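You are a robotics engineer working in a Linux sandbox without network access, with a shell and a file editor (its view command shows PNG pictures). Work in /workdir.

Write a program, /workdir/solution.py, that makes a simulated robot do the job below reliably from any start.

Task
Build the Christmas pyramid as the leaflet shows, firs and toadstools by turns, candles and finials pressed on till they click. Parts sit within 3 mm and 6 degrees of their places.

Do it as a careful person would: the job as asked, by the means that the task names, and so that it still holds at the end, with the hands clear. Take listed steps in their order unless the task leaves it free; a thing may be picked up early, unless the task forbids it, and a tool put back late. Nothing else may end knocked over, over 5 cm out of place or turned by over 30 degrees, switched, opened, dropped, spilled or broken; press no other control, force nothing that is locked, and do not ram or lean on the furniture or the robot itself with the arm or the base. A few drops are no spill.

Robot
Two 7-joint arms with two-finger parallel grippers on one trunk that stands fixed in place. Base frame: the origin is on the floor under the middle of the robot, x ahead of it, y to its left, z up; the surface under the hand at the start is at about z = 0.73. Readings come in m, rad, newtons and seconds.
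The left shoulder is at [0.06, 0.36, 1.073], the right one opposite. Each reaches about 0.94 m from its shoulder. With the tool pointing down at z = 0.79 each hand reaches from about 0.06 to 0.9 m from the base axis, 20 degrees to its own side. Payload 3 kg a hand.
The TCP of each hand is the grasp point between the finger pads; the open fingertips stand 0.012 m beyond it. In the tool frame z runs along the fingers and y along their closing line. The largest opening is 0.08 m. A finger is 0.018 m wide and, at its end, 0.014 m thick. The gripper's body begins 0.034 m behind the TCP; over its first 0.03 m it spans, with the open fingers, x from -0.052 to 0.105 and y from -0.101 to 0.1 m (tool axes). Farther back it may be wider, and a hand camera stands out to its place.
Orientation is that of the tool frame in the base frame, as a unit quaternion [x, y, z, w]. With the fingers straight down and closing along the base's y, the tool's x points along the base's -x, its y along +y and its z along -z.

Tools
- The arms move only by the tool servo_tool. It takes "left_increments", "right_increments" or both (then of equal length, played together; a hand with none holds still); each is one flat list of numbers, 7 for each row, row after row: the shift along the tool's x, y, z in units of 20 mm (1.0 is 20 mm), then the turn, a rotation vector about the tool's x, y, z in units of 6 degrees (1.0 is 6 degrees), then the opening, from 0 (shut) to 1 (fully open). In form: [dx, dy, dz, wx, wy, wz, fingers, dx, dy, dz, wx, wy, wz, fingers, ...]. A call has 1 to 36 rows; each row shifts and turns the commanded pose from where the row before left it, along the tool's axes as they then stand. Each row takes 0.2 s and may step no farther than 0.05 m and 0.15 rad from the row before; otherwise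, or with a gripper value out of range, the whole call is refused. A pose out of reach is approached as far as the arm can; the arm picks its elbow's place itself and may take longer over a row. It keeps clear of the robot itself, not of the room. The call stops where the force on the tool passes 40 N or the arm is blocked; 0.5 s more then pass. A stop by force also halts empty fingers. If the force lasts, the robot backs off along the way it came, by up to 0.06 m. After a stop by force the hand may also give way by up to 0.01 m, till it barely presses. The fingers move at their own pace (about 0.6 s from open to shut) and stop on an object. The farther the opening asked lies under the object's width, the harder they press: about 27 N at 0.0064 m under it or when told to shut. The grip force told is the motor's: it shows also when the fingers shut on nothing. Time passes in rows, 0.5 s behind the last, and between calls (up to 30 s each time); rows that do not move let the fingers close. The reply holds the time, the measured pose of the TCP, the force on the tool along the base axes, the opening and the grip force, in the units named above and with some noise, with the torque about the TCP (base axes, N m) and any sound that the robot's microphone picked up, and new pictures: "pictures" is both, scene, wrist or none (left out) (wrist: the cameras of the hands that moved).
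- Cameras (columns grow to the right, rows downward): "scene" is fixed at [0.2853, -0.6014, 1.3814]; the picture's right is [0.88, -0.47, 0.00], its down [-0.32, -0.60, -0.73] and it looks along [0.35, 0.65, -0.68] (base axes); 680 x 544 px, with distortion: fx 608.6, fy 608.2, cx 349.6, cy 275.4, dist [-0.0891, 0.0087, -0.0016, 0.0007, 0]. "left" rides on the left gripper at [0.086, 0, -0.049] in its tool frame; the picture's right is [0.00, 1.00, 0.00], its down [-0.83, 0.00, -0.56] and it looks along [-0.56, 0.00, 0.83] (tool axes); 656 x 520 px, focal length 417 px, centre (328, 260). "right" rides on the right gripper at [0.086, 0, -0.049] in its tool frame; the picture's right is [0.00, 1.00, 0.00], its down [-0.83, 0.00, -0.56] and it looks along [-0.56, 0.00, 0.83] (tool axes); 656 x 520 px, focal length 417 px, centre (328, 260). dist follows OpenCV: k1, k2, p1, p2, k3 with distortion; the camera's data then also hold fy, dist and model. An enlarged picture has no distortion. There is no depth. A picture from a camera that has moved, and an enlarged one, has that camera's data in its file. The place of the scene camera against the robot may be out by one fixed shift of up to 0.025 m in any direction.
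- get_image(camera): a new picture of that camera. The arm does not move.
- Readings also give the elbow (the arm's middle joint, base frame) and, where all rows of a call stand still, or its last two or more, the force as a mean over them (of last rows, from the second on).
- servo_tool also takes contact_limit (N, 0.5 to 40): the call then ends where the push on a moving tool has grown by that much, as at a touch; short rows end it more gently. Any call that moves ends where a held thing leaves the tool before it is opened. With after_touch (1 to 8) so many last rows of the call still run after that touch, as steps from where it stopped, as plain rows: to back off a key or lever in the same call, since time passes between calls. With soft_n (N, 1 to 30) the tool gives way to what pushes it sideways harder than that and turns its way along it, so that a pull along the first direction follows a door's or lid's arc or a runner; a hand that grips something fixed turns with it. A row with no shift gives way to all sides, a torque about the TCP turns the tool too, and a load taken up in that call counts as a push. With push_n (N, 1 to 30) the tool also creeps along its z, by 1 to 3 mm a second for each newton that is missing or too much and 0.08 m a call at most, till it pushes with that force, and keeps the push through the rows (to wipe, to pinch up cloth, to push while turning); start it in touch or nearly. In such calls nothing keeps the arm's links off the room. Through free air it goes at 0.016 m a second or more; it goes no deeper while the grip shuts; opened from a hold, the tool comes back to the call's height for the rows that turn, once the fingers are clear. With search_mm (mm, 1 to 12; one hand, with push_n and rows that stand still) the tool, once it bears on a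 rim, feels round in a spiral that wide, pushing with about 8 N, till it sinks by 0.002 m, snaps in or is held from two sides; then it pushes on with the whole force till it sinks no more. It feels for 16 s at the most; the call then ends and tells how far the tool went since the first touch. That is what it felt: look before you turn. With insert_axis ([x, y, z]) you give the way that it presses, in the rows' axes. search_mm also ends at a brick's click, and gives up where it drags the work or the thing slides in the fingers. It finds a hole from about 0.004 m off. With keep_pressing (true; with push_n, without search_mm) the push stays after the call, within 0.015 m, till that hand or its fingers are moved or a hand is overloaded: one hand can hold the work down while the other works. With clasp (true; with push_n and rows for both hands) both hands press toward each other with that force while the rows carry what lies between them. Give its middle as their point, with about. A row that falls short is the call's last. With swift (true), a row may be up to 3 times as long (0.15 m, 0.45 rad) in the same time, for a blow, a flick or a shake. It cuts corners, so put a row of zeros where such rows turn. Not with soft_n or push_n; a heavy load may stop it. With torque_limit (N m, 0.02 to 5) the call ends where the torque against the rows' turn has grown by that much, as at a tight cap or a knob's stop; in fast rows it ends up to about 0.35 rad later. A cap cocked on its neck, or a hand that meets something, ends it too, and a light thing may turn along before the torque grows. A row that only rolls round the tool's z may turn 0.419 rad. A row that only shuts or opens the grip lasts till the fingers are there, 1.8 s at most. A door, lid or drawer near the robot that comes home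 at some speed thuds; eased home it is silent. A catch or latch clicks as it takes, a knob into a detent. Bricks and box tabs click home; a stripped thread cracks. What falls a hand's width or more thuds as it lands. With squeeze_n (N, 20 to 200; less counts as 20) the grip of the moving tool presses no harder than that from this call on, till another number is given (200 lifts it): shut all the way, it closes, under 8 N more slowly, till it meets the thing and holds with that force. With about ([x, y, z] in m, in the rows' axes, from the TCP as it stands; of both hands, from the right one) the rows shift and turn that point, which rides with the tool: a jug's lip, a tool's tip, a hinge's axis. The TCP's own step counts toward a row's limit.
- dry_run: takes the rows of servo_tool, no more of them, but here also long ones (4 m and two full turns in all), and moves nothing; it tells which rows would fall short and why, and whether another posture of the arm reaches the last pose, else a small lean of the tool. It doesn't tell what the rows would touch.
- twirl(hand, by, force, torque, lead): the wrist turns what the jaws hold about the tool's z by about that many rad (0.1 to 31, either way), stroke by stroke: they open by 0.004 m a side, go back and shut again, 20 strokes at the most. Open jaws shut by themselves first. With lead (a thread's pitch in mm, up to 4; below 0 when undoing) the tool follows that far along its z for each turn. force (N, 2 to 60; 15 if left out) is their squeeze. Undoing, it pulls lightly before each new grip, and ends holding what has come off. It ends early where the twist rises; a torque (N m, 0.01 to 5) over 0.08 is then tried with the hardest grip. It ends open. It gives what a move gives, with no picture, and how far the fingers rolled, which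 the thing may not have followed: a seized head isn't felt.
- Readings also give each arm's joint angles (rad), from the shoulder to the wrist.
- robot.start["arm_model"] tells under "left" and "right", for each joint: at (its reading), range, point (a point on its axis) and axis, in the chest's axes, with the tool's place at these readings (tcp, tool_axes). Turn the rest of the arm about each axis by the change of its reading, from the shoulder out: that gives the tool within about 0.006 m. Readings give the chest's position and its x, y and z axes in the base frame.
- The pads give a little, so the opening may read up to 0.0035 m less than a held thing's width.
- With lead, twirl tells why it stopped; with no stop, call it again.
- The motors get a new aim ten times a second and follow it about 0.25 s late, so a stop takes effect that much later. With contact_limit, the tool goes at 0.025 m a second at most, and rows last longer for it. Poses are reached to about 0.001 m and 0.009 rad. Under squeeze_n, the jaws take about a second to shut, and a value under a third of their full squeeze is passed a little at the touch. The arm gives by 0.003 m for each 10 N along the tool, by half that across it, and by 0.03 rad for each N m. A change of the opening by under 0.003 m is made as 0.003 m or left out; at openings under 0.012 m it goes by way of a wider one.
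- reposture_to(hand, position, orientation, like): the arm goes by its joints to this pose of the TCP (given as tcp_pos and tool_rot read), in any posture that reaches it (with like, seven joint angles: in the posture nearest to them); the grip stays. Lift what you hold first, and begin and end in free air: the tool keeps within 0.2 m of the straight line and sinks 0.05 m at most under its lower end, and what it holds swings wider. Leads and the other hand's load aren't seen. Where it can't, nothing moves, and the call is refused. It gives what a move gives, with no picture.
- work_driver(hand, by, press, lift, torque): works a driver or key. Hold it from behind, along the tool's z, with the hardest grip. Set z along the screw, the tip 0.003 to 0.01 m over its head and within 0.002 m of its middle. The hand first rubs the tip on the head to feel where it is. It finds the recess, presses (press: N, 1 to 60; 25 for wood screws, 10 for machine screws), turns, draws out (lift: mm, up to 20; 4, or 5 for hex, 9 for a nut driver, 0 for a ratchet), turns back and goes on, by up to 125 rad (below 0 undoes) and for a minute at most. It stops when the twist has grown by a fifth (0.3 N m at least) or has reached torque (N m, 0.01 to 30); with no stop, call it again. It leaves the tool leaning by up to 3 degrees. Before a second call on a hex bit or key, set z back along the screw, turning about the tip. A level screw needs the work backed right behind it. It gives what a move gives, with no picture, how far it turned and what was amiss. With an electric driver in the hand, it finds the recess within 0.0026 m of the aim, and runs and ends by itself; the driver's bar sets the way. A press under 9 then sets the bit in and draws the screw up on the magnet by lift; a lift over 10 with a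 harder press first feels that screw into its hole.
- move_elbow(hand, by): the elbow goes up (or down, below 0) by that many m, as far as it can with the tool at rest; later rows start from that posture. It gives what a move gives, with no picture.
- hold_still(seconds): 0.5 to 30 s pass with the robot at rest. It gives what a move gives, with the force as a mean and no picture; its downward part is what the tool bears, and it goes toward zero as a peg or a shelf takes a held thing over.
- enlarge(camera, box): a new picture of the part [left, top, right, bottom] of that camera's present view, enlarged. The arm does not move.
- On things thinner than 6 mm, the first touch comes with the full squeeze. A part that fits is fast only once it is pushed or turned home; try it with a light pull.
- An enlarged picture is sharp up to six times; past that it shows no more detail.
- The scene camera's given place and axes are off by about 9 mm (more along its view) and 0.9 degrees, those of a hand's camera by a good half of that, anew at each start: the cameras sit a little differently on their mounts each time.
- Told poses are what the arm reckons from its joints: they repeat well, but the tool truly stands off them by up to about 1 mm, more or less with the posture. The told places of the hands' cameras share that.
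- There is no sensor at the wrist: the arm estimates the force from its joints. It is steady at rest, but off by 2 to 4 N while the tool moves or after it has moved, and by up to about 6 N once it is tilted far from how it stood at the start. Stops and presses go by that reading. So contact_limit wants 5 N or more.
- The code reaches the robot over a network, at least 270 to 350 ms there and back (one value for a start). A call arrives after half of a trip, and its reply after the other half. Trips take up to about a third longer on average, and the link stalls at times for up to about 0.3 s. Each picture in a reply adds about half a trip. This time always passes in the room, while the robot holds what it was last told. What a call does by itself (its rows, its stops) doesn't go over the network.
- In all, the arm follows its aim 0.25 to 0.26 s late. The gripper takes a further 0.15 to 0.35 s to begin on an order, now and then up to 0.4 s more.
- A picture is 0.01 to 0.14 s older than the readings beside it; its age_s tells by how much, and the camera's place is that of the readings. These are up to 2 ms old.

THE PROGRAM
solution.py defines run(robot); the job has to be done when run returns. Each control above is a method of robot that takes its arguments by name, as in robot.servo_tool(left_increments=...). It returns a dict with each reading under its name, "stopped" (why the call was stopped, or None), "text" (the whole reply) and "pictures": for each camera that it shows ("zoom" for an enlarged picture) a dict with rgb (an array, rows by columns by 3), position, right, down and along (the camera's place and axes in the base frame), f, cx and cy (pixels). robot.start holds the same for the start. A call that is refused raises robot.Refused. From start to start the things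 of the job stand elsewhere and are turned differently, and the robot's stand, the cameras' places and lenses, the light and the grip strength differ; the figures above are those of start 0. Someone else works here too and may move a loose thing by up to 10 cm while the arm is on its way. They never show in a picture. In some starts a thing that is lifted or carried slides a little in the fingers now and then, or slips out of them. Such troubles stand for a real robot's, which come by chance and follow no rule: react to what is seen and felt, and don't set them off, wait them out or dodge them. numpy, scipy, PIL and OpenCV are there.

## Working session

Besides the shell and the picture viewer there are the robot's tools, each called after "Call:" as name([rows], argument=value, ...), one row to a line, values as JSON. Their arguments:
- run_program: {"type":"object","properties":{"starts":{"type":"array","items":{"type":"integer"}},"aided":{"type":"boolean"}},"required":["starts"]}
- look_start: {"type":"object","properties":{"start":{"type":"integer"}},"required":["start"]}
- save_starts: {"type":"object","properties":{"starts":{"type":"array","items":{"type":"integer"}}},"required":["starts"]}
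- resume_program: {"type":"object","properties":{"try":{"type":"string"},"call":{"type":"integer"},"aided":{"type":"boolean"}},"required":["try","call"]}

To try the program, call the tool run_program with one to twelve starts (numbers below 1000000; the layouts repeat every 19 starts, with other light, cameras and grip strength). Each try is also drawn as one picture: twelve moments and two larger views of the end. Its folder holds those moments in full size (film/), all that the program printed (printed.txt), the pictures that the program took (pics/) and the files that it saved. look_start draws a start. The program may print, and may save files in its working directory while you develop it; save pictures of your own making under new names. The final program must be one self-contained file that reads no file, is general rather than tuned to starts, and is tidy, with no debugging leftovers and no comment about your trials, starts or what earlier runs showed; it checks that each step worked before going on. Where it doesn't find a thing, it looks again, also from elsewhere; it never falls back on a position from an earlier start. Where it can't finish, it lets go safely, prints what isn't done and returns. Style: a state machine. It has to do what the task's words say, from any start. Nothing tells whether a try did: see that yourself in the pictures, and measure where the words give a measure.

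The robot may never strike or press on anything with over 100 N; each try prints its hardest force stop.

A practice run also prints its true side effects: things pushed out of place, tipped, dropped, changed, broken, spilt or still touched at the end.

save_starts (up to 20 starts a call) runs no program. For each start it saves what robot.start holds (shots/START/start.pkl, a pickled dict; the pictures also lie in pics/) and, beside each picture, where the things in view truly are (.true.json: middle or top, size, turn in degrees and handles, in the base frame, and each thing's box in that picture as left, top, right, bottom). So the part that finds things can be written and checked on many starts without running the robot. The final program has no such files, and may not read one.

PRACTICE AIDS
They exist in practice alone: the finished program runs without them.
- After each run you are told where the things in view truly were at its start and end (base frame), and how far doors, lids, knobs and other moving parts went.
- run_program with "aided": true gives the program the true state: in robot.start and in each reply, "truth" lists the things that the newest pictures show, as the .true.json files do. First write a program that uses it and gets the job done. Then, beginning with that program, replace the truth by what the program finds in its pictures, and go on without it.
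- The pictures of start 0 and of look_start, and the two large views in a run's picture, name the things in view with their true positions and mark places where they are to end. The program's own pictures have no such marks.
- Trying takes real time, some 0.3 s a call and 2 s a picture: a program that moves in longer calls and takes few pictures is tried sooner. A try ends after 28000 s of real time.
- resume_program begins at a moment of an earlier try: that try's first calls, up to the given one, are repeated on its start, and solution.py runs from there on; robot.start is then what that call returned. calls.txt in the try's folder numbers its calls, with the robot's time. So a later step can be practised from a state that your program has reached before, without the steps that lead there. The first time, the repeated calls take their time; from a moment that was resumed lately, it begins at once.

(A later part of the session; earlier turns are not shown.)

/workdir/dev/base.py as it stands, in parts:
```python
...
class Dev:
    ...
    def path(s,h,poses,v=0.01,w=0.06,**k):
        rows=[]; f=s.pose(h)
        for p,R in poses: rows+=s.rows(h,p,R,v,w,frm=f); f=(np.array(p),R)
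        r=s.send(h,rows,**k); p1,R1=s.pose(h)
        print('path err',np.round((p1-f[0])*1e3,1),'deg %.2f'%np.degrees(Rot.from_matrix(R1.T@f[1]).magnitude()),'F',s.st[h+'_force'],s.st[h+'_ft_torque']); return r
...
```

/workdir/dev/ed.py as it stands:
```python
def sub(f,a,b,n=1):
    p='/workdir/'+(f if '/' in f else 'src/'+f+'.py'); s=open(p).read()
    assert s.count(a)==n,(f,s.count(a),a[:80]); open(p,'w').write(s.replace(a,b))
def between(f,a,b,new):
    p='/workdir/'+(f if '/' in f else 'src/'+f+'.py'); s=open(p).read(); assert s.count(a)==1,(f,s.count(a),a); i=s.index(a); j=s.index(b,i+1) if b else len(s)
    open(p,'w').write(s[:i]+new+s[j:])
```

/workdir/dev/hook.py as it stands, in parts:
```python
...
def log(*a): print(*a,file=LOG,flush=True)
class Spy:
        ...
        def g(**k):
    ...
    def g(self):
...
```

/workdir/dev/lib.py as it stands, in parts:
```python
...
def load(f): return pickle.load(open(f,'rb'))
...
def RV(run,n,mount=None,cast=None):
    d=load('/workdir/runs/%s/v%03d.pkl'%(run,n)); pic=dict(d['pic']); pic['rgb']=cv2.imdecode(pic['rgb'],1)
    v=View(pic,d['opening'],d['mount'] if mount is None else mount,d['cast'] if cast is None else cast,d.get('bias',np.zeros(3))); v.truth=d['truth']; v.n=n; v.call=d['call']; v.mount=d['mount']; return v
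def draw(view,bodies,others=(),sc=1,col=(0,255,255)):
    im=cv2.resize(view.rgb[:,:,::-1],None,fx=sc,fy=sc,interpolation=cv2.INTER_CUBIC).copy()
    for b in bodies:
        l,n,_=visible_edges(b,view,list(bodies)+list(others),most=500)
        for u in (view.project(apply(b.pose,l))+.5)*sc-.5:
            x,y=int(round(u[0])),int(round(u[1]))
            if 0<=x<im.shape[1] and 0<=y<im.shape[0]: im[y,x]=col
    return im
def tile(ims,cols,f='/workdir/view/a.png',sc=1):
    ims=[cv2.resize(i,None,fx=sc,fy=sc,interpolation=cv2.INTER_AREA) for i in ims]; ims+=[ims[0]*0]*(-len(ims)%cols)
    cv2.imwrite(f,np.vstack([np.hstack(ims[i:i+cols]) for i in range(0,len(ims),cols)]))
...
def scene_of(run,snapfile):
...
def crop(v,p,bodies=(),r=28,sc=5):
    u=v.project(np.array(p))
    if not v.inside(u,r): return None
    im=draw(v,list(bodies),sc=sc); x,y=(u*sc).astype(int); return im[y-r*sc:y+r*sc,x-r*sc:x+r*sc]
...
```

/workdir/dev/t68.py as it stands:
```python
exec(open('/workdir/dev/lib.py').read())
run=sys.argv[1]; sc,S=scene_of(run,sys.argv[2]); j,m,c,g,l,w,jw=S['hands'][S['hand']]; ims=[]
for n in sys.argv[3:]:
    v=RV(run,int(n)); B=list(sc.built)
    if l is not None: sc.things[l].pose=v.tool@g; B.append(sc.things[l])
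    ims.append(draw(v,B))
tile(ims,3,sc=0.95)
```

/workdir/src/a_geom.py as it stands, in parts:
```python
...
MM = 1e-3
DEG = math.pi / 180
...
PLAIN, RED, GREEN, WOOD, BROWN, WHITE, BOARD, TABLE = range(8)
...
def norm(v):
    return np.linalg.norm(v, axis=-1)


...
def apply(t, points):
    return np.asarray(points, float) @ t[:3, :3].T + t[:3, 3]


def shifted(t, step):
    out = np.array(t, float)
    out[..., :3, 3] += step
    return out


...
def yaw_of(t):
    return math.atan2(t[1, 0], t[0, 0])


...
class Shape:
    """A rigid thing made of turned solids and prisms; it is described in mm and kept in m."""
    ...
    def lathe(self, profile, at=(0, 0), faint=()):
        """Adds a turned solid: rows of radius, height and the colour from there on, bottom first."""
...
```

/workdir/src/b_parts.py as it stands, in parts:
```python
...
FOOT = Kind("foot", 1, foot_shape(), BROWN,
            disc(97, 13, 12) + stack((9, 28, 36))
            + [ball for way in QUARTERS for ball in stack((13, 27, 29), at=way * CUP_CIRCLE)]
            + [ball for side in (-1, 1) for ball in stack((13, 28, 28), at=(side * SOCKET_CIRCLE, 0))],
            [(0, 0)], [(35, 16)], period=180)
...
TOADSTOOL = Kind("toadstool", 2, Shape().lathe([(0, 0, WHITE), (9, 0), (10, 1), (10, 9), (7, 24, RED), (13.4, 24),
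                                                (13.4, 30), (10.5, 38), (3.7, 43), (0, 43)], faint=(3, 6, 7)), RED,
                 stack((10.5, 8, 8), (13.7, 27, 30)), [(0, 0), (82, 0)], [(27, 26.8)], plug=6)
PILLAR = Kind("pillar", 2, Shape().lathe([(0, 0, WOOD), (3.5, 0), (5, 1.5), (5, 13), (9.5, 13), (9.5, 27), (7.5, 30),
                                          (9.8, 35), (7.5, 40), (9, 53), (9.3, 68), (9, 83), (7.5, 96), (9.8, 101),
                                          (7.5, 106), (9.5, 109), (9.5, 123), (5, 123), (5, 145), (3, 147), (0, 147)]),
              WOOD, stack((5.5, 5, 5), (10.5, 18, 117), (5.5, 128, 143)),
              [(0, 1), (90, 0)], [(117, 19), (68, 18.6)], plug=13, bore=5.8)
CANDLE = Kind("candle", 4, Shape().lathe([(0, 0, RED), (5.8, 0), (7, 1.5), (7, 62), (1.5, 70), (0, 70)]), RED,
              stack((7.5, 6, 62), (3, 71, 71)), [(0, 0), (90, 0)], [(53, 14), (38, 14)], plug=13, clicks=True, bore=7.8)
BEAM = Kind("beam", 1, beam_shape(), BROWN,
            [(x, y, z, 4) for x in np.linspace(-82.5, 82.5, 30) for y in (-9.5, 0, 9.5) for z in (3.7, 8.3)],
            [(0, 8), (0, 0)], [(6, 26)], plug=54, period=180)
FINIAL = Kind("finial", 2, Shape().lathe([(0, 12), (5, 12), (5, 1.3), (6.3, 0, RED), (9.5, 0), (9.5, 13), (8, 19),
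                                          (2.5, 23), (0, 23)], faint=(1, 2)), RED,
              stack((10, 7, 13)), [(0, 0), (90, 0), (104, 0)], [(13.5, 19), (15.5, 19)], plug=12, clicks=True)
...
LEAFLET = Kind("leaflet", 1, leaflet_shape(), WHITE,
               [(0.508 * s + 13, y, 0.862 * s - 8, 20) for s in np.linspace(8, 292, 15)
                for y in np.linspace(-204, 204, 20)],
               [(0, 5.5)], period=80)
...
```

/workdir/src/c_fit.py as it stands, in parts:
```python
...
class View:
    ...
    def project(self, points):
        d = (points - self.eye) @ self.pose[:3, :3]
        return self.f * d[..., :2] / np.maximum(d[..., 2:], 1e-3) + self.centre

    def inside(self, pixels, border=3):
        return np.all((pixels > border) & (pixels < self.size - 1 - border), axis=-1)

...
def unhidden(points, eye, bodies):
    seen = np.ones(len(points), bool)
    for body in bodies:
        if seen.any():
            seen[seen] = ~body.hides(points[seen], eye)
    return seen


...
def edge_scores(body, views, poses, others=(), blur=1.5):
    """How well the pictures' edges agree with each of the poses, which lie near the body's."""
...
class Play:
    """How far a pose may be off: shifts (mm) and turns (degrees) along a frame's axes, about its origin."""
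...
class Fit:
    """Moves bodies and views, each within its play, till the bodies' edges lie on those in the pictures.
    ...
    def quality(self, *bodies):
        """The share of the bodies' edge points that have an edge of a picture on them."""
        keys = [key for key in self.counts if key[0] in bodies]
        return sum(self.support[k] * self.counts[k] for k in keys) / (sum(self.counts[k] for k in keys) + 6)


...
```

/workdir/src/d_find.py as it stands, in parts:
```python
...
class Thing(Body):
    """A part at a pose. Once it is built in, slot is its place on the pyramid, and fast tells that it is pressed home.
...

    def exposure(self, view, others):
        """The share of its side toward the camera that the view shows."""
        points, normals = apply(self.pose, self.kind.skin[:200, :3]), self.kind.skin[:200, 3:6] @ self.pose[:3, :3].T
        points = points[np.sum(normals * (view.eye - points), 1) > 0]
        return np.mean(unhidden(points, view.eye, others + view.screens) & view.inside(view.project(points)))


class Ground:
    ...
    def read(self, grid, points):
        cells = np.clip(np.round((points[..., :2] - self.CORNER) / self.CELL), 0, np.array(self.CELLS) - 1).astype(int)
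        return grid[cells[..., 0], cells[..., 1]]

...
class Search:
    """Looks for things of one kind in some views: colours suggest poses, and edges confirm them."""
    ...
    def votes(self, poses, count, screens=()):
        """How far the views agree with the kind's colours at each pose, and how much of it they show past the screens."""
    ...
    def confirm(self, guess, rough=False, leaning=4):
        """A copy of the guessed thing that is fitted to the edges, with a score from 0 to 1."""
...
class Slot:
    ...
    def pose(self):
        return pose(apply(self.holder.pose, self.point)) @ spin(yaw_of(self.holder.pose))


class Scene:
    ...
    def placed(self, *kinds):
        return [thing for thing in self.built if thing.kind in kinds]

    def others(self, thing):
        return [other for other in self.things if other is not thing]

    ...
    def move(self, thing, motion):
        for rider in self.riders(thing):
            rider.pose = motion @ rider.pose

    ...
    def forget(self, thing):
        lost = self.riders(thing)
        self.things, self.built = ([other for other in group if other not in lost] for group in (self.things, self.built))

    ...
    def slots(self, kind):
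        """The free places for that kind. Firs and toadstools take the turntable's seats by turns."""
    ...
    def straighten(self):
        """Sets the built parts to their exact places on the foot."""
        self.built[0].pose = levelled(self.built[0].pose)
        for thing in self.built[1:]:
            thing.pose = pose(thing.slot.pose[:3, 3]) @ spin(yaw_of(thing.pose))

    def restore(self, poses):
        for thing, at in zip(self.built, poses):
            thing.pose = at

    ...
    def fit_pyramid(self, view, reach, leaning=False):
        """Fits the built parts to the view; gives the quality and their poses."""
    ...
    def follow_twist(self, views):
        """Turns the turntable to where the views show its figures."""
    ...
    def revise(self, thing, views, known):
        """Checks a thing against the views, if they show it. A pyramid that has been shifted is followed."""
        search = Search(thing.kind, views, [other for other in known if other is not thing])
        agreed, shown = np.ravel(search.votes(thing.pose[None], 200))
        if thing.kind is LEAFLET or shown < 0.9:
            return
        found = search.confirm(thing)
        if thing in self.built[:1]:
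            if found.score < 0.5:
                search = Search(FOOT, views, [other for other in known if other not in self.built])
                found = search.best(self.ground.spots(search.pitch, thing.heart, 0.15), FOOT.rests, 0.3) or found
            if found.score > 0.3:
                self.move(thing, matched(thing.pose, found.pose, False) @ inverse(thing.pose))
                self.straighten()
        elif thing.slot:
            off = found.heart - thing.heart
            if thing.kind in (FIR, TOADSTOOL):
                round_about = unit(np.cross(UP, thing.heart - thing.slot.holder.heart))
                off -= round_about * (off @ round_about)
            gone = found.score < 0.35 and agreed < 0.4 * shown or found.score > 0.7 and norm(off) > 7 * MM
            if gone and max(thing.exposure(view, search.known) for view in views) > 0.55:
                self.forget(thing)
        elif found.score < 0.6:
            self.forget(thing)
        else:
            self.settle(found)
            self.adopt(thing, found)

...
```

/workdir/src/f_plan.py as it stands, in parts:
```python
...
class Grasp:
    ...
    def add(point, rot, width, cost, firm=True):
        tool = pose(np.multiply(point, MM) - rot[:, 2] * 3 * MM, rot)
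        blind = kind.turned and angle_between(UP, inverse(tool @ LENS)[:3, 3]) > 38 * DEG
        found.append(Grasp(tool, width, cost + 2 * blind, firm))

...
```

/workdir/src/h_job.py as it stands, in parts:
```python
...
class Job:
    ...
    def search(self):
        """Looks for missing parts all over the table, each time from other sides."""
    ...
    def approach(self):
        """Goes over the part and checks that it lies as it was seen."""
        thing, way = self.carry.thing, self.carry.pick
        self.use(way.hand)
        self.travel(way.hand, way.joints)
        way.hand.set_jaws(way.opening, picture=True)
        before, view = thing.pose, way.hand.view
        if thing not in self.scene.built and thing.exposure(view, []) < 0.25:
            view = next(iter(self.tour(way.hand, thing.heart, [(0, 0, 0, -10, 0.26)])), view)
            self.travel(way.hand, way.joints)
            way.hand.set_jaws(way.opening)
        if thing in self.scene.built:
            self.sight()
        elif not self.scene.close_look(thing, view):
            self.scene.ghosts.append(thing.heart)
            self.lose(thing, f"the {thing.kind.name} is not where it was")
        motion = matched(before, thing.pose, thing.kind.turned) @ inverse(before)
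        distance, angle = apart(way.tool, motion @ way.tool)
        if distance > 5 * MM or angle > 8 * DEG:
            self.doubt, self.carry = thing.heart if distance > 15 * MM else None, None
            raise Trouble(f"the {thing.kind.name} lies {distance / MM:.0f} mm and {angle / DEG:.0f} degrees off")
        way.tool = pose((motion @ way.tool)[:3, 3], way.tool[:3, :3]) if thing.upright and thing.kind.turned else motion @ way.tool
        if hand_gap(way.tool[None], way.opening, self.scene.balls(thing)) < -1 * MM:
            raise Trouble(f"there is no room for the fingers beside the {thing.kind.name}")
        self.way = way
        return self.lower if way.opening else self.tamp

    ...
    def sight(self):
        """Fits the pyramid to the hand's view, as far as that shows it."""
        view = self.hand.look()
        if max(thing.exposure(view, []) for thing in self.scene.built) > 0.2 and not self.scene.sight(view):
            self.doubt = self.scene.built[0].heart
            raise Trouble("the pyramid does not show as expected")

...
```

View /workdir/view/a.png

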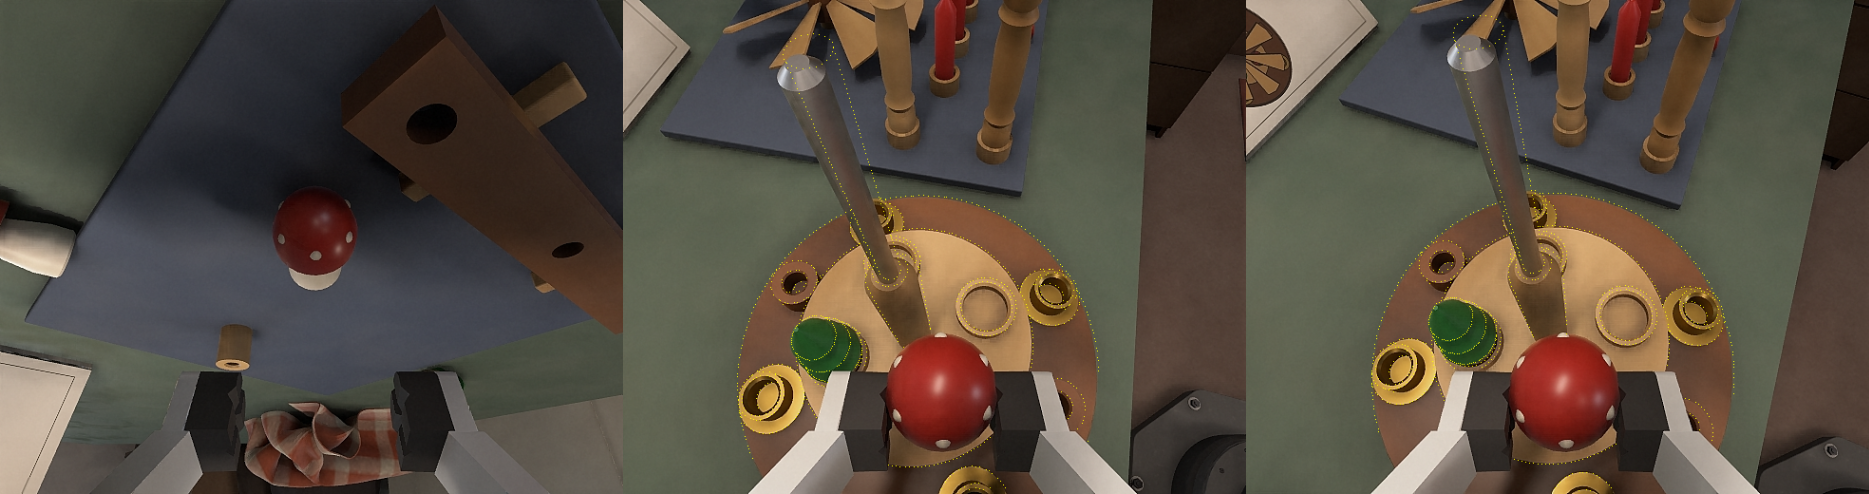

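```bash
cd /workdir && export OMP_NUM_THREADS=1 OPENBLAS_NUM_THREADS=1 && awk '/^class Shape/,0' src/a_geom.py; python3 dev/t68.py 022_start208 s255_inspect 94 95 96 97 98 93
```

```text
class Shape:
    """A rigid thing made of turned solids and prisms; it is described in mm and kept in m."""

    def __init__(self):
        self.cones = np.zeros((0, 6))      # x, y, r0, z0, r1, z1
        self.outlined = np.zeros(0, bool)  # cones whose outline is looked for
        self.blocks = []                   # the normals and offsets of each one's faces
        self.pieces = []                   # the corners of convex pieces that cover it all
        self.creases = np.zeros((0, 13))   # point, tangent, the two faces' normals, sharp
        self.skin = np.zeros((0, 7))       # point, normal, colour

    def lathe(self, profile, at=(0, 0), faint=()):
        """Adds a turned solid: rows of radius, height and the colour from there on, bottom first."""
        rz = np.array([row[:2] for row in profile], float) * MM
        centre = np.array([at[0], at[1], 0]) * MM
        step = np.diff(rz, axis=0)
        normals = unit(np.column_stack([step[:, 1], -step[:, 0]]))
        colours = list(itertools.accumulate((row[2:] for row in profile), lambda a, b: b or a))
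        rows = [[*centre[:2], *a, *b] for a, b in zip(rz, rz[1:])]
        self.cones = np.vstack([self.cones, rows])
        rim = np.array([heading(k * math.pi / 10) for k in range(20)])
        self.pieces += [np.vstack([centre + rim * r + UP * z for r, z in (a, b)])
                        for a, b in zip(rz, rz[1:]) if b[1] > a[1]]
        self.outlined = np.r_[self.outlined, normals[:, 0] > 0.2]
        for i in range(1, len(rz) - 1):
            if i in faint or rz[i, 0] < 1.5 * MM:
                continue
            out = self.ring(rz[i, 0], 0.8 * MM)
            sharp = normals[i - 1] @ normals[i] < 0.8 or colours[i - 1] != colours[i]
            self.add_creases(centre + out * rz[i, 0] + UP * rz[i, 1], np.cross(UP, out),
                             out * normals[i - 1, 0] + UP * normals[i - 1, 1],
                             out * normals[i, 0] + UP * normals[i, 1], sharp)
        pitch = max(2.2 * MM, rz[:, 0].max() / 9)
        for a, d, n, colour in zip(rz, step, normals, colours):
            count = int(round(norm(d) / pitch)) if colour and colour[0] != PLAIN else 0
            for k in range(count):
                r, z = a + d * (k + 0.5) / count
                out = self.ring(r, pitch)
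                self.add_skin(centre + out * r + UP * z, out * n[0] + UP * n[1], colour[0])
        return self

    def prism(self, outline, z0, z1, colour=PLAIN, frame=np.eye(4), edged=True):
        """Adds a convex outline, listed anticlockwise, drawn out from z0 to z1 in the given frame."""
        rot, origin = frame[:3, :3], frame[:3, 3] / MM
        low, high = (np.array([(x, y, z) for x, y in outline]) @ rot.T + origin for z in (z0, z1))
        up = rot[:, 2]
        sides = unit(np.cross(np.roll(low, -1, 0) - low, up))
        normals = np.vstack([sides, up, -up])
        self.blocks.append((normals, np.sum(normals * np.vstack([low, high[:1], low[:1]]), 1) * MM))
        self.pieces.append(np.vstack([low, high]) * MM)
        for i in range(len(low) if edged else 0):
            self.line(low[i - 1], low[i], sides[i - 1], -up)
            self.line(high[i - 1], high[i], sides[i - 1], up)
            self.line(low[i], high[i], sides[i - 1], sides[i])
        if colour != PLAIN:
            first, last = np.min(outline, 0), np.max(outline, 0)
            grid = first + (last - first) * (np.mgrid[:18, :6].reshape(2, -1).T + 0.5) / (18, 6)
            for z, side in ((z0, -1), (z1, 1)):
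                points = (np.column_stack([grid, np.full(len(grid), z)]) @ rot.T + origin) * MM
                inside = np.all(points @ sides.T < self.blocks[-1][1][:-2] - 1.5 * MM, 1)
                self.add_skin(points[inside], up * side, colour)
        return self

    def line(self, a, b, face, other, sharp=True):
        """Adds a straight edge between two faces."""
        a, b = np.array(a) * MM, np.array(b) * MM
        count = max(2, int(norm(b - a) / (0.8 * MM)))
        self.add_creases(a + np.outer((np.arange(count) + 0.5) / count, b - a), unit(b - a), face, other, sharp)
        return self

    def bare(self):
        """The same edges on a shape that hides nothing."""
        shape = Shape()
        shape.creases, shape.pieces = self.creases, self.pieces
        return shape

    @property
    def see_through(self):
        return not self.blocks and not len(self.cones)

    def add_creases(self, points, tangents, faces, others, sharp):
        parts = [np.broadcast_to(v, points.shape) for v in (points, tangents, faces, others)]
        self.creases = np.vstack([self.creases, np.column_stack(parts + [np.full(len(points), sharp)])])

    def add_skin(self, points, normals, colour):
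        rows = [points, np.broadcast_to(normals, points.shape), np.full(len(points), colour)]
        self.skin = np.vstack([self.skin, np.column_stack(rows)])

    @staticmethod
    def ring(radius, pitch):
        count = max(6, int(round(2 * math.pi * radius / pitch)))
        angles = (np.arange(count) + 0.5) * 2 * math.pi / count
        return np.column_stack([np.cos(angles), np.sin(angles), np.zeros(count)])

    def corners(self):
        return np.vstack(self.pieces)

    def ball(self):
        """Middle and radius of a ball round the whole shape."""
        low, high = self.corners.min(0), self.corners.max(0)
        return (low + high) / 2, norm(high - low) / 2

    def edges(self, eye):
        """Points of the edges that face the eye, their tangents, the way out, and which are outline."""
        c = self.creases
        ray = unit(eye - c[:, :3])
        a, b = np.sum(ray * c[:, 6:9], 1), np.sum(ray * c[:, 9:12], 1)
        rim = (a > 0) != (b > 0)
        keep = rim | ((np.minimum(a, b) > 0.06) & (c[:, 12] > 0))
        points, tangents, outs, rims = [c[keep, :3]], [c[keep, 3:6]], [c[keep, 6:9] + c[keep, 9:12]], [rim[keep]]
        for x, y, r0, z0, r1, z1 in self.cones[self.outlined]:
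            slope = (r1 - r0) / (z1 - z0)
            cosine = (r0 + slope * (eye[2] - z0)) / max(math.hypot(eye[0] - x, eye[1] - y), 1e-9)
            if abs(cosine) > 0.98:
                continue
            count = max(1, int(math.hypot(r1 - r0, z1 - z0) / (0.8 * MM)))
            for side in (-1, 1):
                out = heading(math.atan2(eye[1] - y, eye[0] - x) + side * math.acos(cosine))
                along = out * (r1 - r0) + UP * (z1 - z0)
                points.append(np.array([x, y, z0]) + out * r0 + np.outer((np.arange(count) + 0.5) / count, along))
                tangents.append(np.tile(unit(along), (count, 1)))
                outs.append(np.tile(out - UP * slope, (count, 1)))
                rims.append(np.ones(count, bool))
        return np.vstack(points), np.vstack(tangents), unit(np.vstack(outs)), np.concatenate(rims)

    def hides(self, points, eye):
        """Which of the points this shape hides from the eye; both are given in its own frame."""
        hidden = np.zeros(len(points), bool)
        d = eye - points
        with np.errstate(divide="ignore", invalid="ignore"):
            if len(self.cones):
                x, y, r0, z0, r1, z1 = self.cones.T
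                px, py, pz = points[:, :1] - x, points[:, 1:2] - y, points[:, 2:]
                dx, dy, dz = d[:, :1], d[:, 1:2], d[:, 2:]
                flat = np.abs(z1 - z0) < 1e-9
                t = (z0 - pz) / dz
                r = np.hypot(px + t * dx, py + t * dy)
                hit = flat & (t > 0) & (t < 1) & ((r - r0) * (r - r1) < 0)
                slope = (r1 - r0) / np.where(flat, 1, z1 - z0)
                here = r0 + slope * (pz - z0)
                qa = dx * dx + dy * dy - (slope * dz) ** 2
                qb = px * dx + py * dy - here * slope * dz
                root = np.sqrt(qb * qb - qa * (px * px + py * py - here * here))
                for t in ((-qb - root) / qa, (-qb + root) / qa):
                    z = pz + t * dz
                    hit |= ~flat & (t > 0) & (t < 1) & ((z - z0) * (z - z1) < 0)
                hidden |= hit.any(1)
            for normals, offsets in self.blocks:
                rate = d @ normals.T
                t = (offsets - points @ normals.T) / np.where(np.abs(rate) < 1e-12, 1e-12, rate)
                near, far = np.where(rate < -1e-12, t, 0).max(1), np.where(rate < -1e-12, 1, t).min(1)
                hidden |= np.maximum(near, 0) < np.minimum(far, 1)
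        return hidden
```

View /workdir/view/a.png

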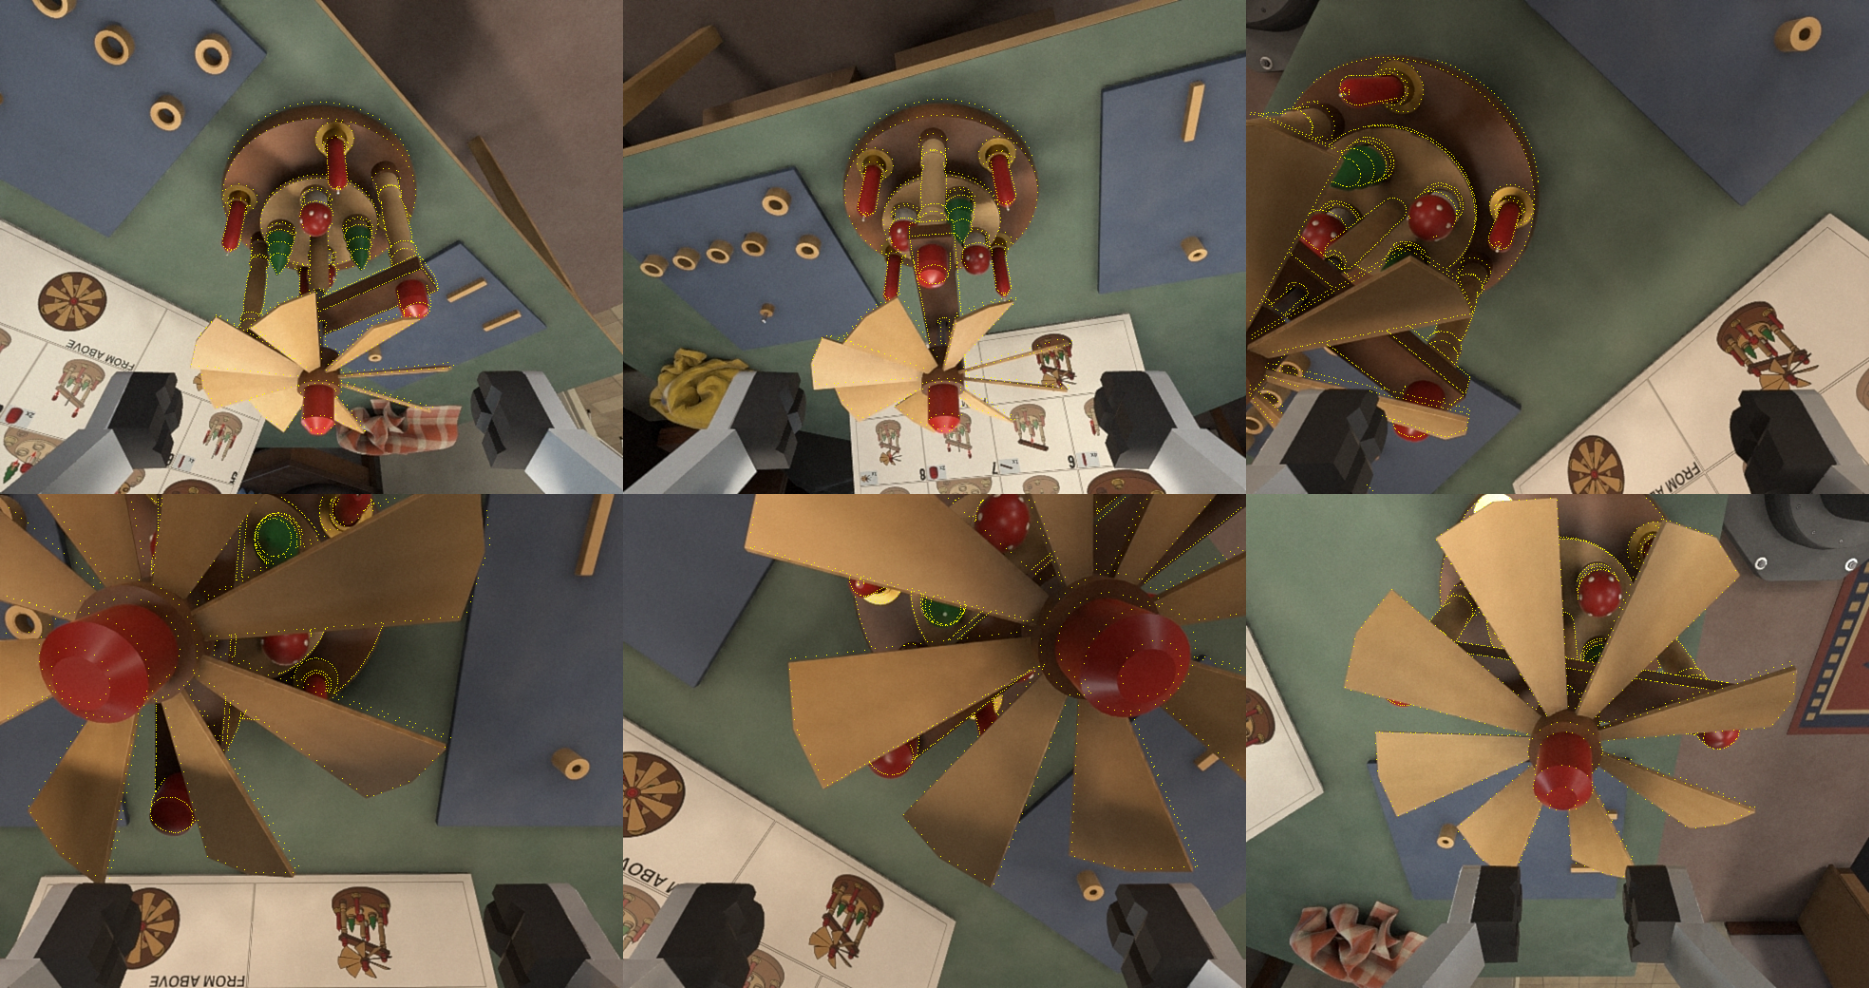

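```bash
cd /workdir && export OMP_NUM_THREADS=1 OPENBLAS_NUM_THREADS=1 && cat > dev/t69.py <<'E'
exec(open('/workdir/dev/lib.py').read())
run=sys.argv[1]; sc,S=scene_of(run,sys.argv[2]); views=[RV(run,int(n)) for n in sys.argv[3:]]
y0=yaw_of(sc.built[1].pose); sc.revise(sc.built[0],views,sc.things); sc.follow_twist(views); print('twist',(yaw_of(sc.built[1].pose)-y0)/DEG)
for t in sc.built[1:]:
    s=Search(t.kind,views,sc.others(t)); a,b=np.ravel(s.votes(t.pose[None],200)); c,d=np.ravel(s.votes(t.pose[None],200,sc.things)); f=s.confirm(t)
    print(t.kind.name,'votes %.2f/%.2f occl %.2f/%.2f score %.2f'%(a,b,c,d,f.score),(f.heart-t.heart)*1e3,'expo',np.array([t.exposure(v,s.known) for v in views])*10)
E
python3 dev/t69.py 022_start208 s255_inspect 94 95; python3 dev/t69.py 022_start208 s255_inspect 96 97 98
cat > dev/t70.py <<'E'
exec(open('/workdir/dev/lib.py').read())
stem=[(0, 0, WHITE), (9, 0), (10, 1), (10, 9), (7, 24, RED)]
S1=Shape().lathe(stem+[(13.4, 24),(13.4, 30), (10.5, 38), (3.7, 43), (0, 43)],faint=(3,))
ims=[]
cases=[c for c in load('/tmp/held_cases.pkl')]+[('022_start207',87,43)]
seen=set()
for run,call,n in cases[::-1]:
    S=load('/workdir/runs/%s/s%03d_aim.pkl'%(run,call)); j,m,c,g,l,w,jw=S['hands'][S['hand']]
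    if S['things'][l][0]!='toadstool': continue
    key=int(round(math.atan2(g[0,2],-g[2,2])/DEG/15))
    if key in seen: continue
    seen.add(key); v=RV(run,n); t=Thing(TOADSTOOL,v.tool@g,S1); q=Fit([(t,v)],[([t],Play(v.tool,(1.2,.4,1.2),(.7,.7,.7)))],[],2.5*MM).quality(t)
    print(run,n,key*15,q); c=crop(v,apply(t.pose,TOADSTOOL.middle),[t],r=80,sc=3)
    if c is not None: ims.append(c)
tile(ims,4)
E
python3 dev/t70.py
```

```text
twist 2.9892292671838034
turntable votes 0.58/0.72 occl 0.50/0.62 score 0.79 [-0.  -0.3  0.7] expo [6.8 3. ]
fir votes 0.58/0.91 occl 0.40/0.66 score 0.90 [-0.6 -1.  -0.4] expo [9.3 0. ]
toadstool votes 0.62/1.75 occl 0.56/0.94 score 0.68 [ 1.2 -2.4  0.7] expo [2.3 9.2]
fir votes 1.11/1.76 occl 0.78/1.28 score 0.72 [0.9 0.1 1.4] expo [9.4 7.7]
toadstool votes 1.03/1.68 occl 0.92/1.31 score 0.86 [-1.7  0.8  1.4] expo [9.3 7.5]
pillar votes 0.42/0.59 occl 0.39/0.55 score 0.83 [ 0.3  0.1 -0.2] expo [5.9 0. ]
pillar votes 0.82/1.03 occl 0.74/0.94 score 0.85 [-0.6 -0.6  1.1] expo [7.3 7.5]
candle votes 0.64/1.00 occl 0.64/0.77 score 0.81 [-1.7 -1.1 -0.6] expo [0.  8.2]
candle votes 0.54/1.24 occl 0.53/0.86 score 0.71 [-3.4 -0.6  8.2] expo [3.1 7.1]
candle votes 1.09/1.72 occl 1.08/1.45 score 0.83 [-1.2 -0.9  1.6] expo [8.2 7.1]
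candle votes 1.31/2.00 occl 1.27/1.55 score 0.87 [-1.4 -1.2  1.1] expo [8.1 8.1]
beam votes 0.37/0.48 occl 0.36/0.46 score 0.90 [-0.  -0.3  0.4] expo [3.8 3.6]
finial votes 0.19/0.27 occl 0.19/0.27 score 0.00 [0. 0. 0.] expo [ 8.8 10. ]
finial votes 0.00/0.00 occl 0.00/0.00 score 0.00 [0. 0. 0.] expo [0. 0.]
vane wheel votes 0.62/1.05 occl 0.60/1.00 score 0.85 [2.2 0.3 1.1] expo [10. 10.]
twist 176.99984970036965
turntable votes 0.60/0.74 occl 0.52/0.64 score 0.78 [ 1.2 -0.9  1.1] expo [6.6 1.  0.9]
fir votes 0.78/1.49 occl 0.42/0.83 score 0.38 [0.  0.8 3.8] expo [5.7 9.9 0. ]
toadstool votes 0.56/1.16 occl 0.40/0.63 score 0.75 [ 3.5 -0.8  3.2] expo [3.5 0.1 6.8]
fir votes 0.40/0.91 occl 0.22/0.55 score 0.25 [3.2 1.1 1.6] expo [3.6 0.  5.6]
toadstool votes 0.92/1.34 occl 0.78/1.00 score 0.86 [-0.6 -0.6  1.4] expo [9.7 3.9 0. ]
pillar votes 0.43/0.53 occl 0.40/0.48 score 0.73 [ 1.3 -1.6 -0.1] expo [3.9 2.2 0. ]
pillar votes 0.04/0.07 occl 0.03/0.06 score 0.83 [ 0.6 -2.   0.2] expo [0.7 0.  0. ]
candle votes 1.28/1.92 occl 1.18/1.53 score 0.87 [ 1.3 -0.4  3. ] expo [8.4 8.  0.3]
candle votes 1.11/1.96 occl 1.09/1.54 score 0.83 [ 0.6 -0.1  3.2] expo [8.2 4.1 5.1]
candle votes 0.14/0.48 occl 0.14/0.42 score 0.26 [ 2.6 -0.2  0. ] expo [0.  0.  5.4]
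candle votes 0.00/0.00 occl 0.00/0.00 score 0.00 [0. 0. 0.] expo [0. 0. 0.]
beam votes 0.21/0.35 occl 0.21/0.35 score 0.70 [ 1.3 -2.8 -0.6] expo [3.4 1.2 1.5]
finial votes 0.00/0.00 occl 0.00/0.00 score 0.00 [0. 0. 0.] expo [0. 0. 0.]
finial votes 0.18/0.24 occl 0.18/0.24 score 0.00 [0. 0. 0.] expo [5.6 5.7 2.7]
vane wheel votes 0.83/1.13 occl 0.80/1.08 score 0.69 [ 3.  -3.8  0. ] expo [2.7 7.1 6.8]
022_start207 43 60 0.8804347826086957
021_start104 53 75 0.9294117647058824
021_start104 43 -30 0.8837209302325582
019_start72 67 -60 0.9645390070921985
019_start57 43 15 0.943089430894309
016_start40 76 -45 0.9166666666666666
014_start27 45 -75 0.9278350515463918
014_start26 50 -90 0.9401408450704225
```

View /workdir/view/a.png

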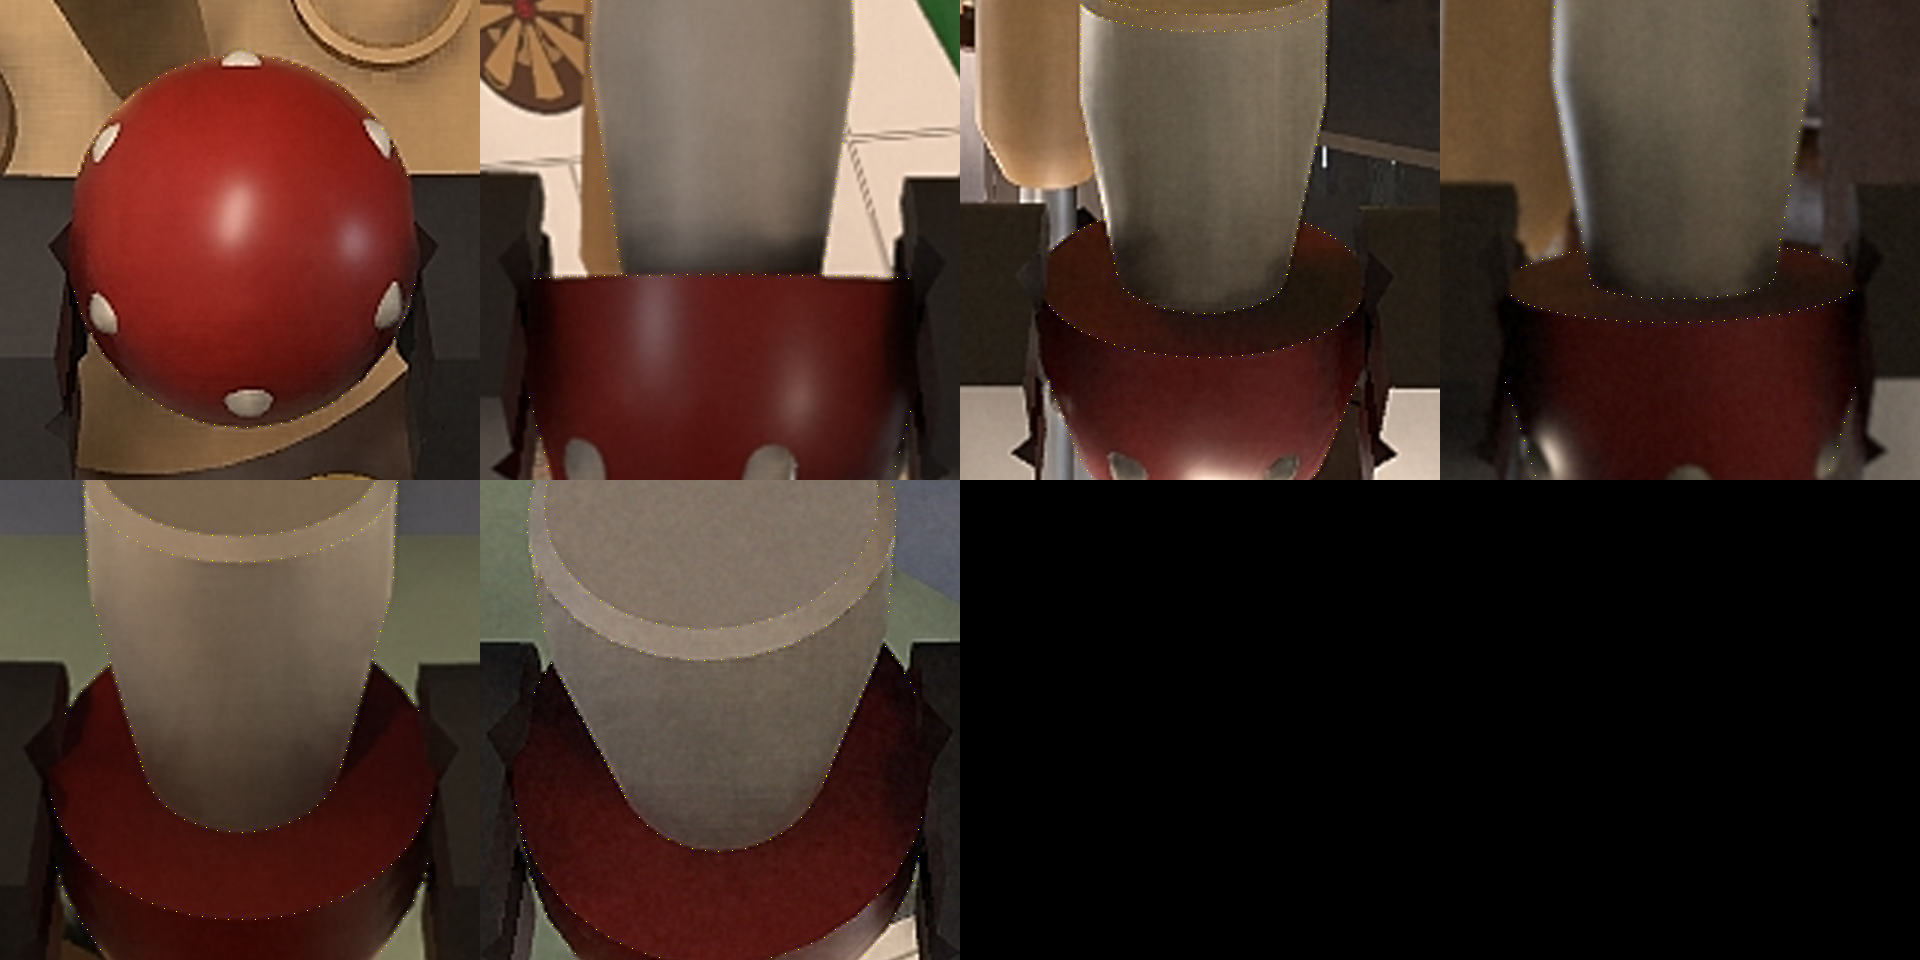

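```bash
cd /workdir && export OMP_NUM_THREADS=1 OPENBLAS_NUM_THREADS=1 && python3 - <<'E'
exec(open('dev/ed.py').read())
sub('b_parts','faint=(3, 6, 7))','faint=(3,))')
between('d_find','''            off = found.heart - thing.heart
''','''        elif found.score < 0.6:''','''            agreed, shown = np.ravel(search.votes(thing.pose[None], 200, known))
            if shown > 0.6 and agreed < 0.25 * shown and (found.score < 0.5 or norm(found.heart - thing.heart) > 7 * MM):
                self.forget(thing)
''')
sub('d_find','''        agreed, shown = np.ravel(search.votes(thing.pose[None], 200))
        if thing.kind is LEAFLET or shown < 0.9:''','''        if thing.kind is LEAFLET or search.votes(thing.pose[None], 200)[1][0] < 0.9:''')
sub('d_find','''    def exposure(self, view, others):''','''    def exposure(self, view, others=()):''')
sub('d_find','''others + view.screens) & view.inside''','''[*others, *view.screens]) & view.inside''')
sub('d_find','''        return np.mean(unhidden(points, view.eye, [*others, *view.screens]) & view.inside(view.project(points)))''','''        shown = unhidden(points, view.eye, [*others, *view.screens]) & view.inside(view.project(points))
        return shown.sum() / max(len(shown), 1)''')
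sub('h_job','thing.exposure(view, []) < 0.25','thing.exposure(view) < 0.25')
sub('h_job','thing.exposure(view, []) for','thing.exposure(view) for')
E
grep -n -A22 "def revise" src/d_find.py
cat > dev/t71.py <<'E'
exec(open('/workdir/dev/lib.py').read())
import os,re
rows=[]
for run in sorted(os.listdir('/workdir/runs')):
    if run<'014' or not os.path.exists('/workdir/runs/%s/ground.pkl'%run): continue
    L=open('/workdir/runs/%s/log.txt'%run).read().split('\n'); plan=''
    for i,l in enumerate(L):
        if l.startswith('  plan'): plan=l
        if l.startswith('AIM') and 'finial' in plan and 'slot' in plan:
            j=i+1; out=[]; ns=[]
            while L[j].startswith(' '):
                m=re.search(r'sight v(\d+) \w+ q (\S+)',L[j])
                if m: out.append(m.group(2)); ns.append(int(m.group(1)))
                m=re.search(r'off (\[.*\])',L[j])
                if m: out.append(m.group(1))
                j+=1
            w=re.search(r'tilts \d+/(\d+ \S+)',plan).group(1); rows.append((run,int(l.split()[3]),ns,w))
            if 'low' in w or min(map(float,out[::2]),default=0)<0.75: print(run,w,' '.join(out))
pickle.dump(rows,open('/tmp/fin_cases.pkl','wb'))
E
python3 dev/t71.py
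```

```text
513:    def revise(self, thing, views, known):
514-        """Checks a thing against the views, if they show it. A pyramid that has been shifted is followed."""
515-        search = Search(thing.kind, views, [other for other in known if other is not thing])
516-        if thing.kind is LEAFLET or search.votes(thing.pose[None], 200)[1][0] < 0.9:
517-            return
518-        found = search.confirm(thing)
519-        if thing in self.built[:1]:
520-            if found.score < 0.5:
521-                search = Search(FOOT, views, [other for other in known if other not in self.built])
522-                found = search.best(self.ground.spots(search.pitch, thing.heart, 0.15), FOOT.rests, 0.3) or found
523-            if found.score > 0.3:
524-                self.move(thing, matched(thing.pose, found.pose, False) @ inverse(thing.pose))
525-                self.straighten()
526-        elif thing.slot:
527-            agreed, shown = np.ravel(search.votes(thing.pose[None], 200, known))
528-            if shown > 0.6 and agreed < 0.25 * shown and (found.score < 0.5 or norm(found.heart - thing.heart) > 7 * MM):
529-                self.forget(thing)
530-        elif found.score < 0.6:
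531-            self.forget(thing)
532-        else:
533-            self.settle(found)
534-            self.adopt(thing, found)
535-
014_start26 90 low 0.97 [ 1.1 -0.3 49.6] 0.97 [-0.4 -0.1 15.7]
014_start27 0 low 0.91 [ 2.1 -1.  50.1] 0.92 [ 1.1  0.1 15.3]
014_start27 75 low 0.94 [-1.9 -1.3 48.6] 0.95 [-0.1  0.4 16.1]
015_start51 75 low 0.95 [-0.8  1.1 50.4] 0.94 [ 0.   0.3 16.2]
016_start40 0 low 0.90 [ 1.1 -0.7 50.8] 0.89 [ 1.6 -1.1 16. ]
016_start40 45 low 0.92 [-1.7 -2.  46.2] 0.91 [ 0.4 -0.4 15.8]
016_start42 75 low 0.97 [ 0.  -0.7 47.1] 0.94 [-0.1  0.3 16.3]
016_start43 75 low 0.96 [ 0.7 -0.4 48.4] 0.95 [ 0.6  0.5 16.6]
018_start52 45 low 0.96 [ 0.6 -1.1 48.3] 0.96 [-0.1 -0.3 15.7]
018_start54 45 low 0.95 [ 0.4 -0.5 50.1] 0.95 [ 0.2 -0.4 15.8]
018_start55 75 low 0.95 [ 0.4 -0.5 47.8] 0.93 [-0.  -0.2 16. ]
018_start56 90 low 0.92 [ 0.3 -1.2 49. ] 0.94 [ 0.   0.1 15.4]
019_start57 90 low 0.98 [ 0.2 -0.8 48.3] 0.96 [ 0.1  0.2 15.4]
019_start59 0 low 0.89 [-1.1  0.8 49.5] 0.88 [-0.5 -0.9 16.2]
019_start59 45 low 0.89 [-0.7  2.  47.6] 0.90 [ 0.4 -0.5 16.8]
019_start63 75 low 0.97 [ 1.2  1.7 47.6] 0.98 [ 0.2  0.5 16.8]
019_start72 90 low 0.96 [-1.1  0.2 49.1] 0.94 [ 0.3 -0.4 14.8]
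019_start73 75 low 0.96 [-1.3 -0.8 47.2] 0.96 [ 0.2 -0.4 16. ]
022_start204 45 low 0.94 [ 1.3 -0.8 49. ] 0.90 [ 0.  -0.1 15.6]
022_start205 90 low 0.52 [-2.9  0.8 51.6] 0.52 [  5.1 -11.2  12.2] 0.48 [-1.7  5.1 27.3]
022_start206 45 low 0.96 [-2.4 -0.8 48.5] 0.96 [-0.1 -0.1 16.3]
022_start206 75 low 0.97 [ 0.1  0.2 50.3] 0.94 [ 0.   0.3 16.4]
022_start208 90 low 0.94 [ 1.6 -3.2 48.1] 0.95 [-0.4  1.3 15.9]
022_start211 0 low 0.92 [-1.5  0.2 48.5] 0.92 [ 2.5 -0.9 16.1] 0.92 [-1.8  0.3 16.2]
022_start211 45 low 0.93 [-0.8 -1.  48.6] 0.92 [-0.1 -0.2 15.7]
```

```bash
cd /workdir && export OMP_NUM_THREADS=1 OPENBLAS_NUM_THREADS=1 && cat > dev/t72.py <<'E'
exec(open('/workdir/dev/lib.py').read())
run='022_start205'; sc,S=scene_of(run,'s244_aim'); j,m,c,g,l,w,jw=S['hands'][S['hand']]
p0=[t.pose for t in sc.built]; ims=[]
for n in (91,92,93):
    v=RV(run,n); sc.things[l].pose=v.tool@g
    def rep(tag,r):
        sc.restore(r[1]); print(n,tag,'q %.2f'%r[0],(sc.built[0].pose[:3,3]-p0[0][:3,3])*1e3,'yaw %.1f'%((yaw_of(sc.built[0].pose)-yaw_of(p0[0]))/DEG),[(s.pose[:3,3]*1e3).round(1) for s in sc.slots(FINIAL)])
    for reach in (2,4,9):
        sc.restore(p0); rep('reach %d'%reach,sc.fit_pyramid(v,reach*MM))
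    sc.restore(p0); sc.straighten(); t0=time.time()
    steps=np.mgrid[-5:5.1:1,-5:5.1:1,-3:3.1:1].reshape(3,-1).T*MM
    scores=sum(edge_scores(t,[v],shifted(np.tile(t.pose,(len(steps),1,1)),steps),sc.things,2.5) for t in sc.placed(FOOT,PILLAR,BEAM,CANDLE))
    k=np.argmax(scores); print(steps[k]*1e3,time.time()-t0); sc.move(sc.built[0],pose(steps[k])); rep('coarse',sc.fit_pyramid(v,2*MM)); ims.append(draw(v,sc.built))
print([t for t in v.truth if 'pillar' in t['name'] or 'beam' in t['name']])
tile(ims,3,sc=.95)
E
python3 dev/t72.py
```

```text
91 reach 2 q 0.41 [-0.9 -1.8 -1.1] yaw 1.1 [array([712.4,  19.4, 889.8]), array([568.5,  41.5, 889.6])]
91 reach 4 q 0.50 [-2.8 -0.7  0.4] yaw 2.5 [array([712.1,  17.6, 890.5]), array([567.7,  39. , 891.8])]
91 reach 9 q 0.68 [-1.6 -1.   0.4] yaw 0.3 [array([710.7,  18. , 891.3]), array([567.6,  40.9, 891.1])]
[-2.  1.  3.] 0.09687137603759766
91 coarse q 0.46 [-2.   0.  -1.1] yaw 0.1 [array([710.2,  19.8, 889.6]), array([567.9,  43.9, 889.7])]
92 reach 2 q 0.40 [-0.6 -0.5 -0.3] yaw 0.3 [array([711.7,  21. , 890.3]), array([569.7,  43.6, 890.7])]
92 reach 4 q 0.73 [-2.2  0.5  1.1] yaw -0.1 [array([710.7,  19.8, 891.5]), array([568.2,  43.5, 892.2])]
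92 reach 9 q 0.93 [-2.1  1.2  2.2] yaw -0.1 [array([710.6,  19.7, 892.7]), array([568.2,  44.7, 893.2])]
[-2.  1.  3.] 0.10392546653747559
92 coarse q 0.50 [-2.7 -0.6 -0.7] yaw 0.1 [array([710.7,  20.1, 889.4]), array([568.8,  44.7, 890.7])]
93 reach 2 q 0.36 [-0.1 -1.3 -1. ] yaw 1.4 [array([711.8,  19.8, 889.8]), array([569.2,  40.2, 889.8])]
93 reach 4 q 0.59 [-2.8  1.   0.6] yaw -0.1 [array([711.4,  18.2, 890.7]), array([568.2,  43.4, 892. ])]
93 reach 9 q 0.90 [-1.9  0.6  1.8] yaw 0.0 [array([710.6,  19.7, 892.5]), array([568.2,  44.4, 892.7])]
[-2.  1.  3.] 0.10195446014404297
93 coarse q 0.46 [-3.2  0.4 -0.3] yaw -0.0 [array([709.8,  22.3, 889.9]), array([567.9,  45.3, 891. ])]
[{'name': 'cross beam', 'centre': [0.639, 0.033, 0.884], 'size': [0.172, 0.026, 0.012], 'yaw': 170.0, 'tilt': 0, 'foot_top_z': [0.878, 0.89]}, {'name': 'turned pillar', 'centre': [0.569, 0.045, 0.828], 'size': [0.019, 0.019, 0.147], 'yaw': -74.0, 'tilt': 0, 'foot_top_z': [0.755, 0.902]}, {'name': 'turned pillar', 'centre': [0.711, 0.02, 0.828], 'size': [0.019, 0.019, 0.147], 'yaw': -74.0, 'tilt': 0, 'foot_top_z': [0.755, 0.902]}]
```

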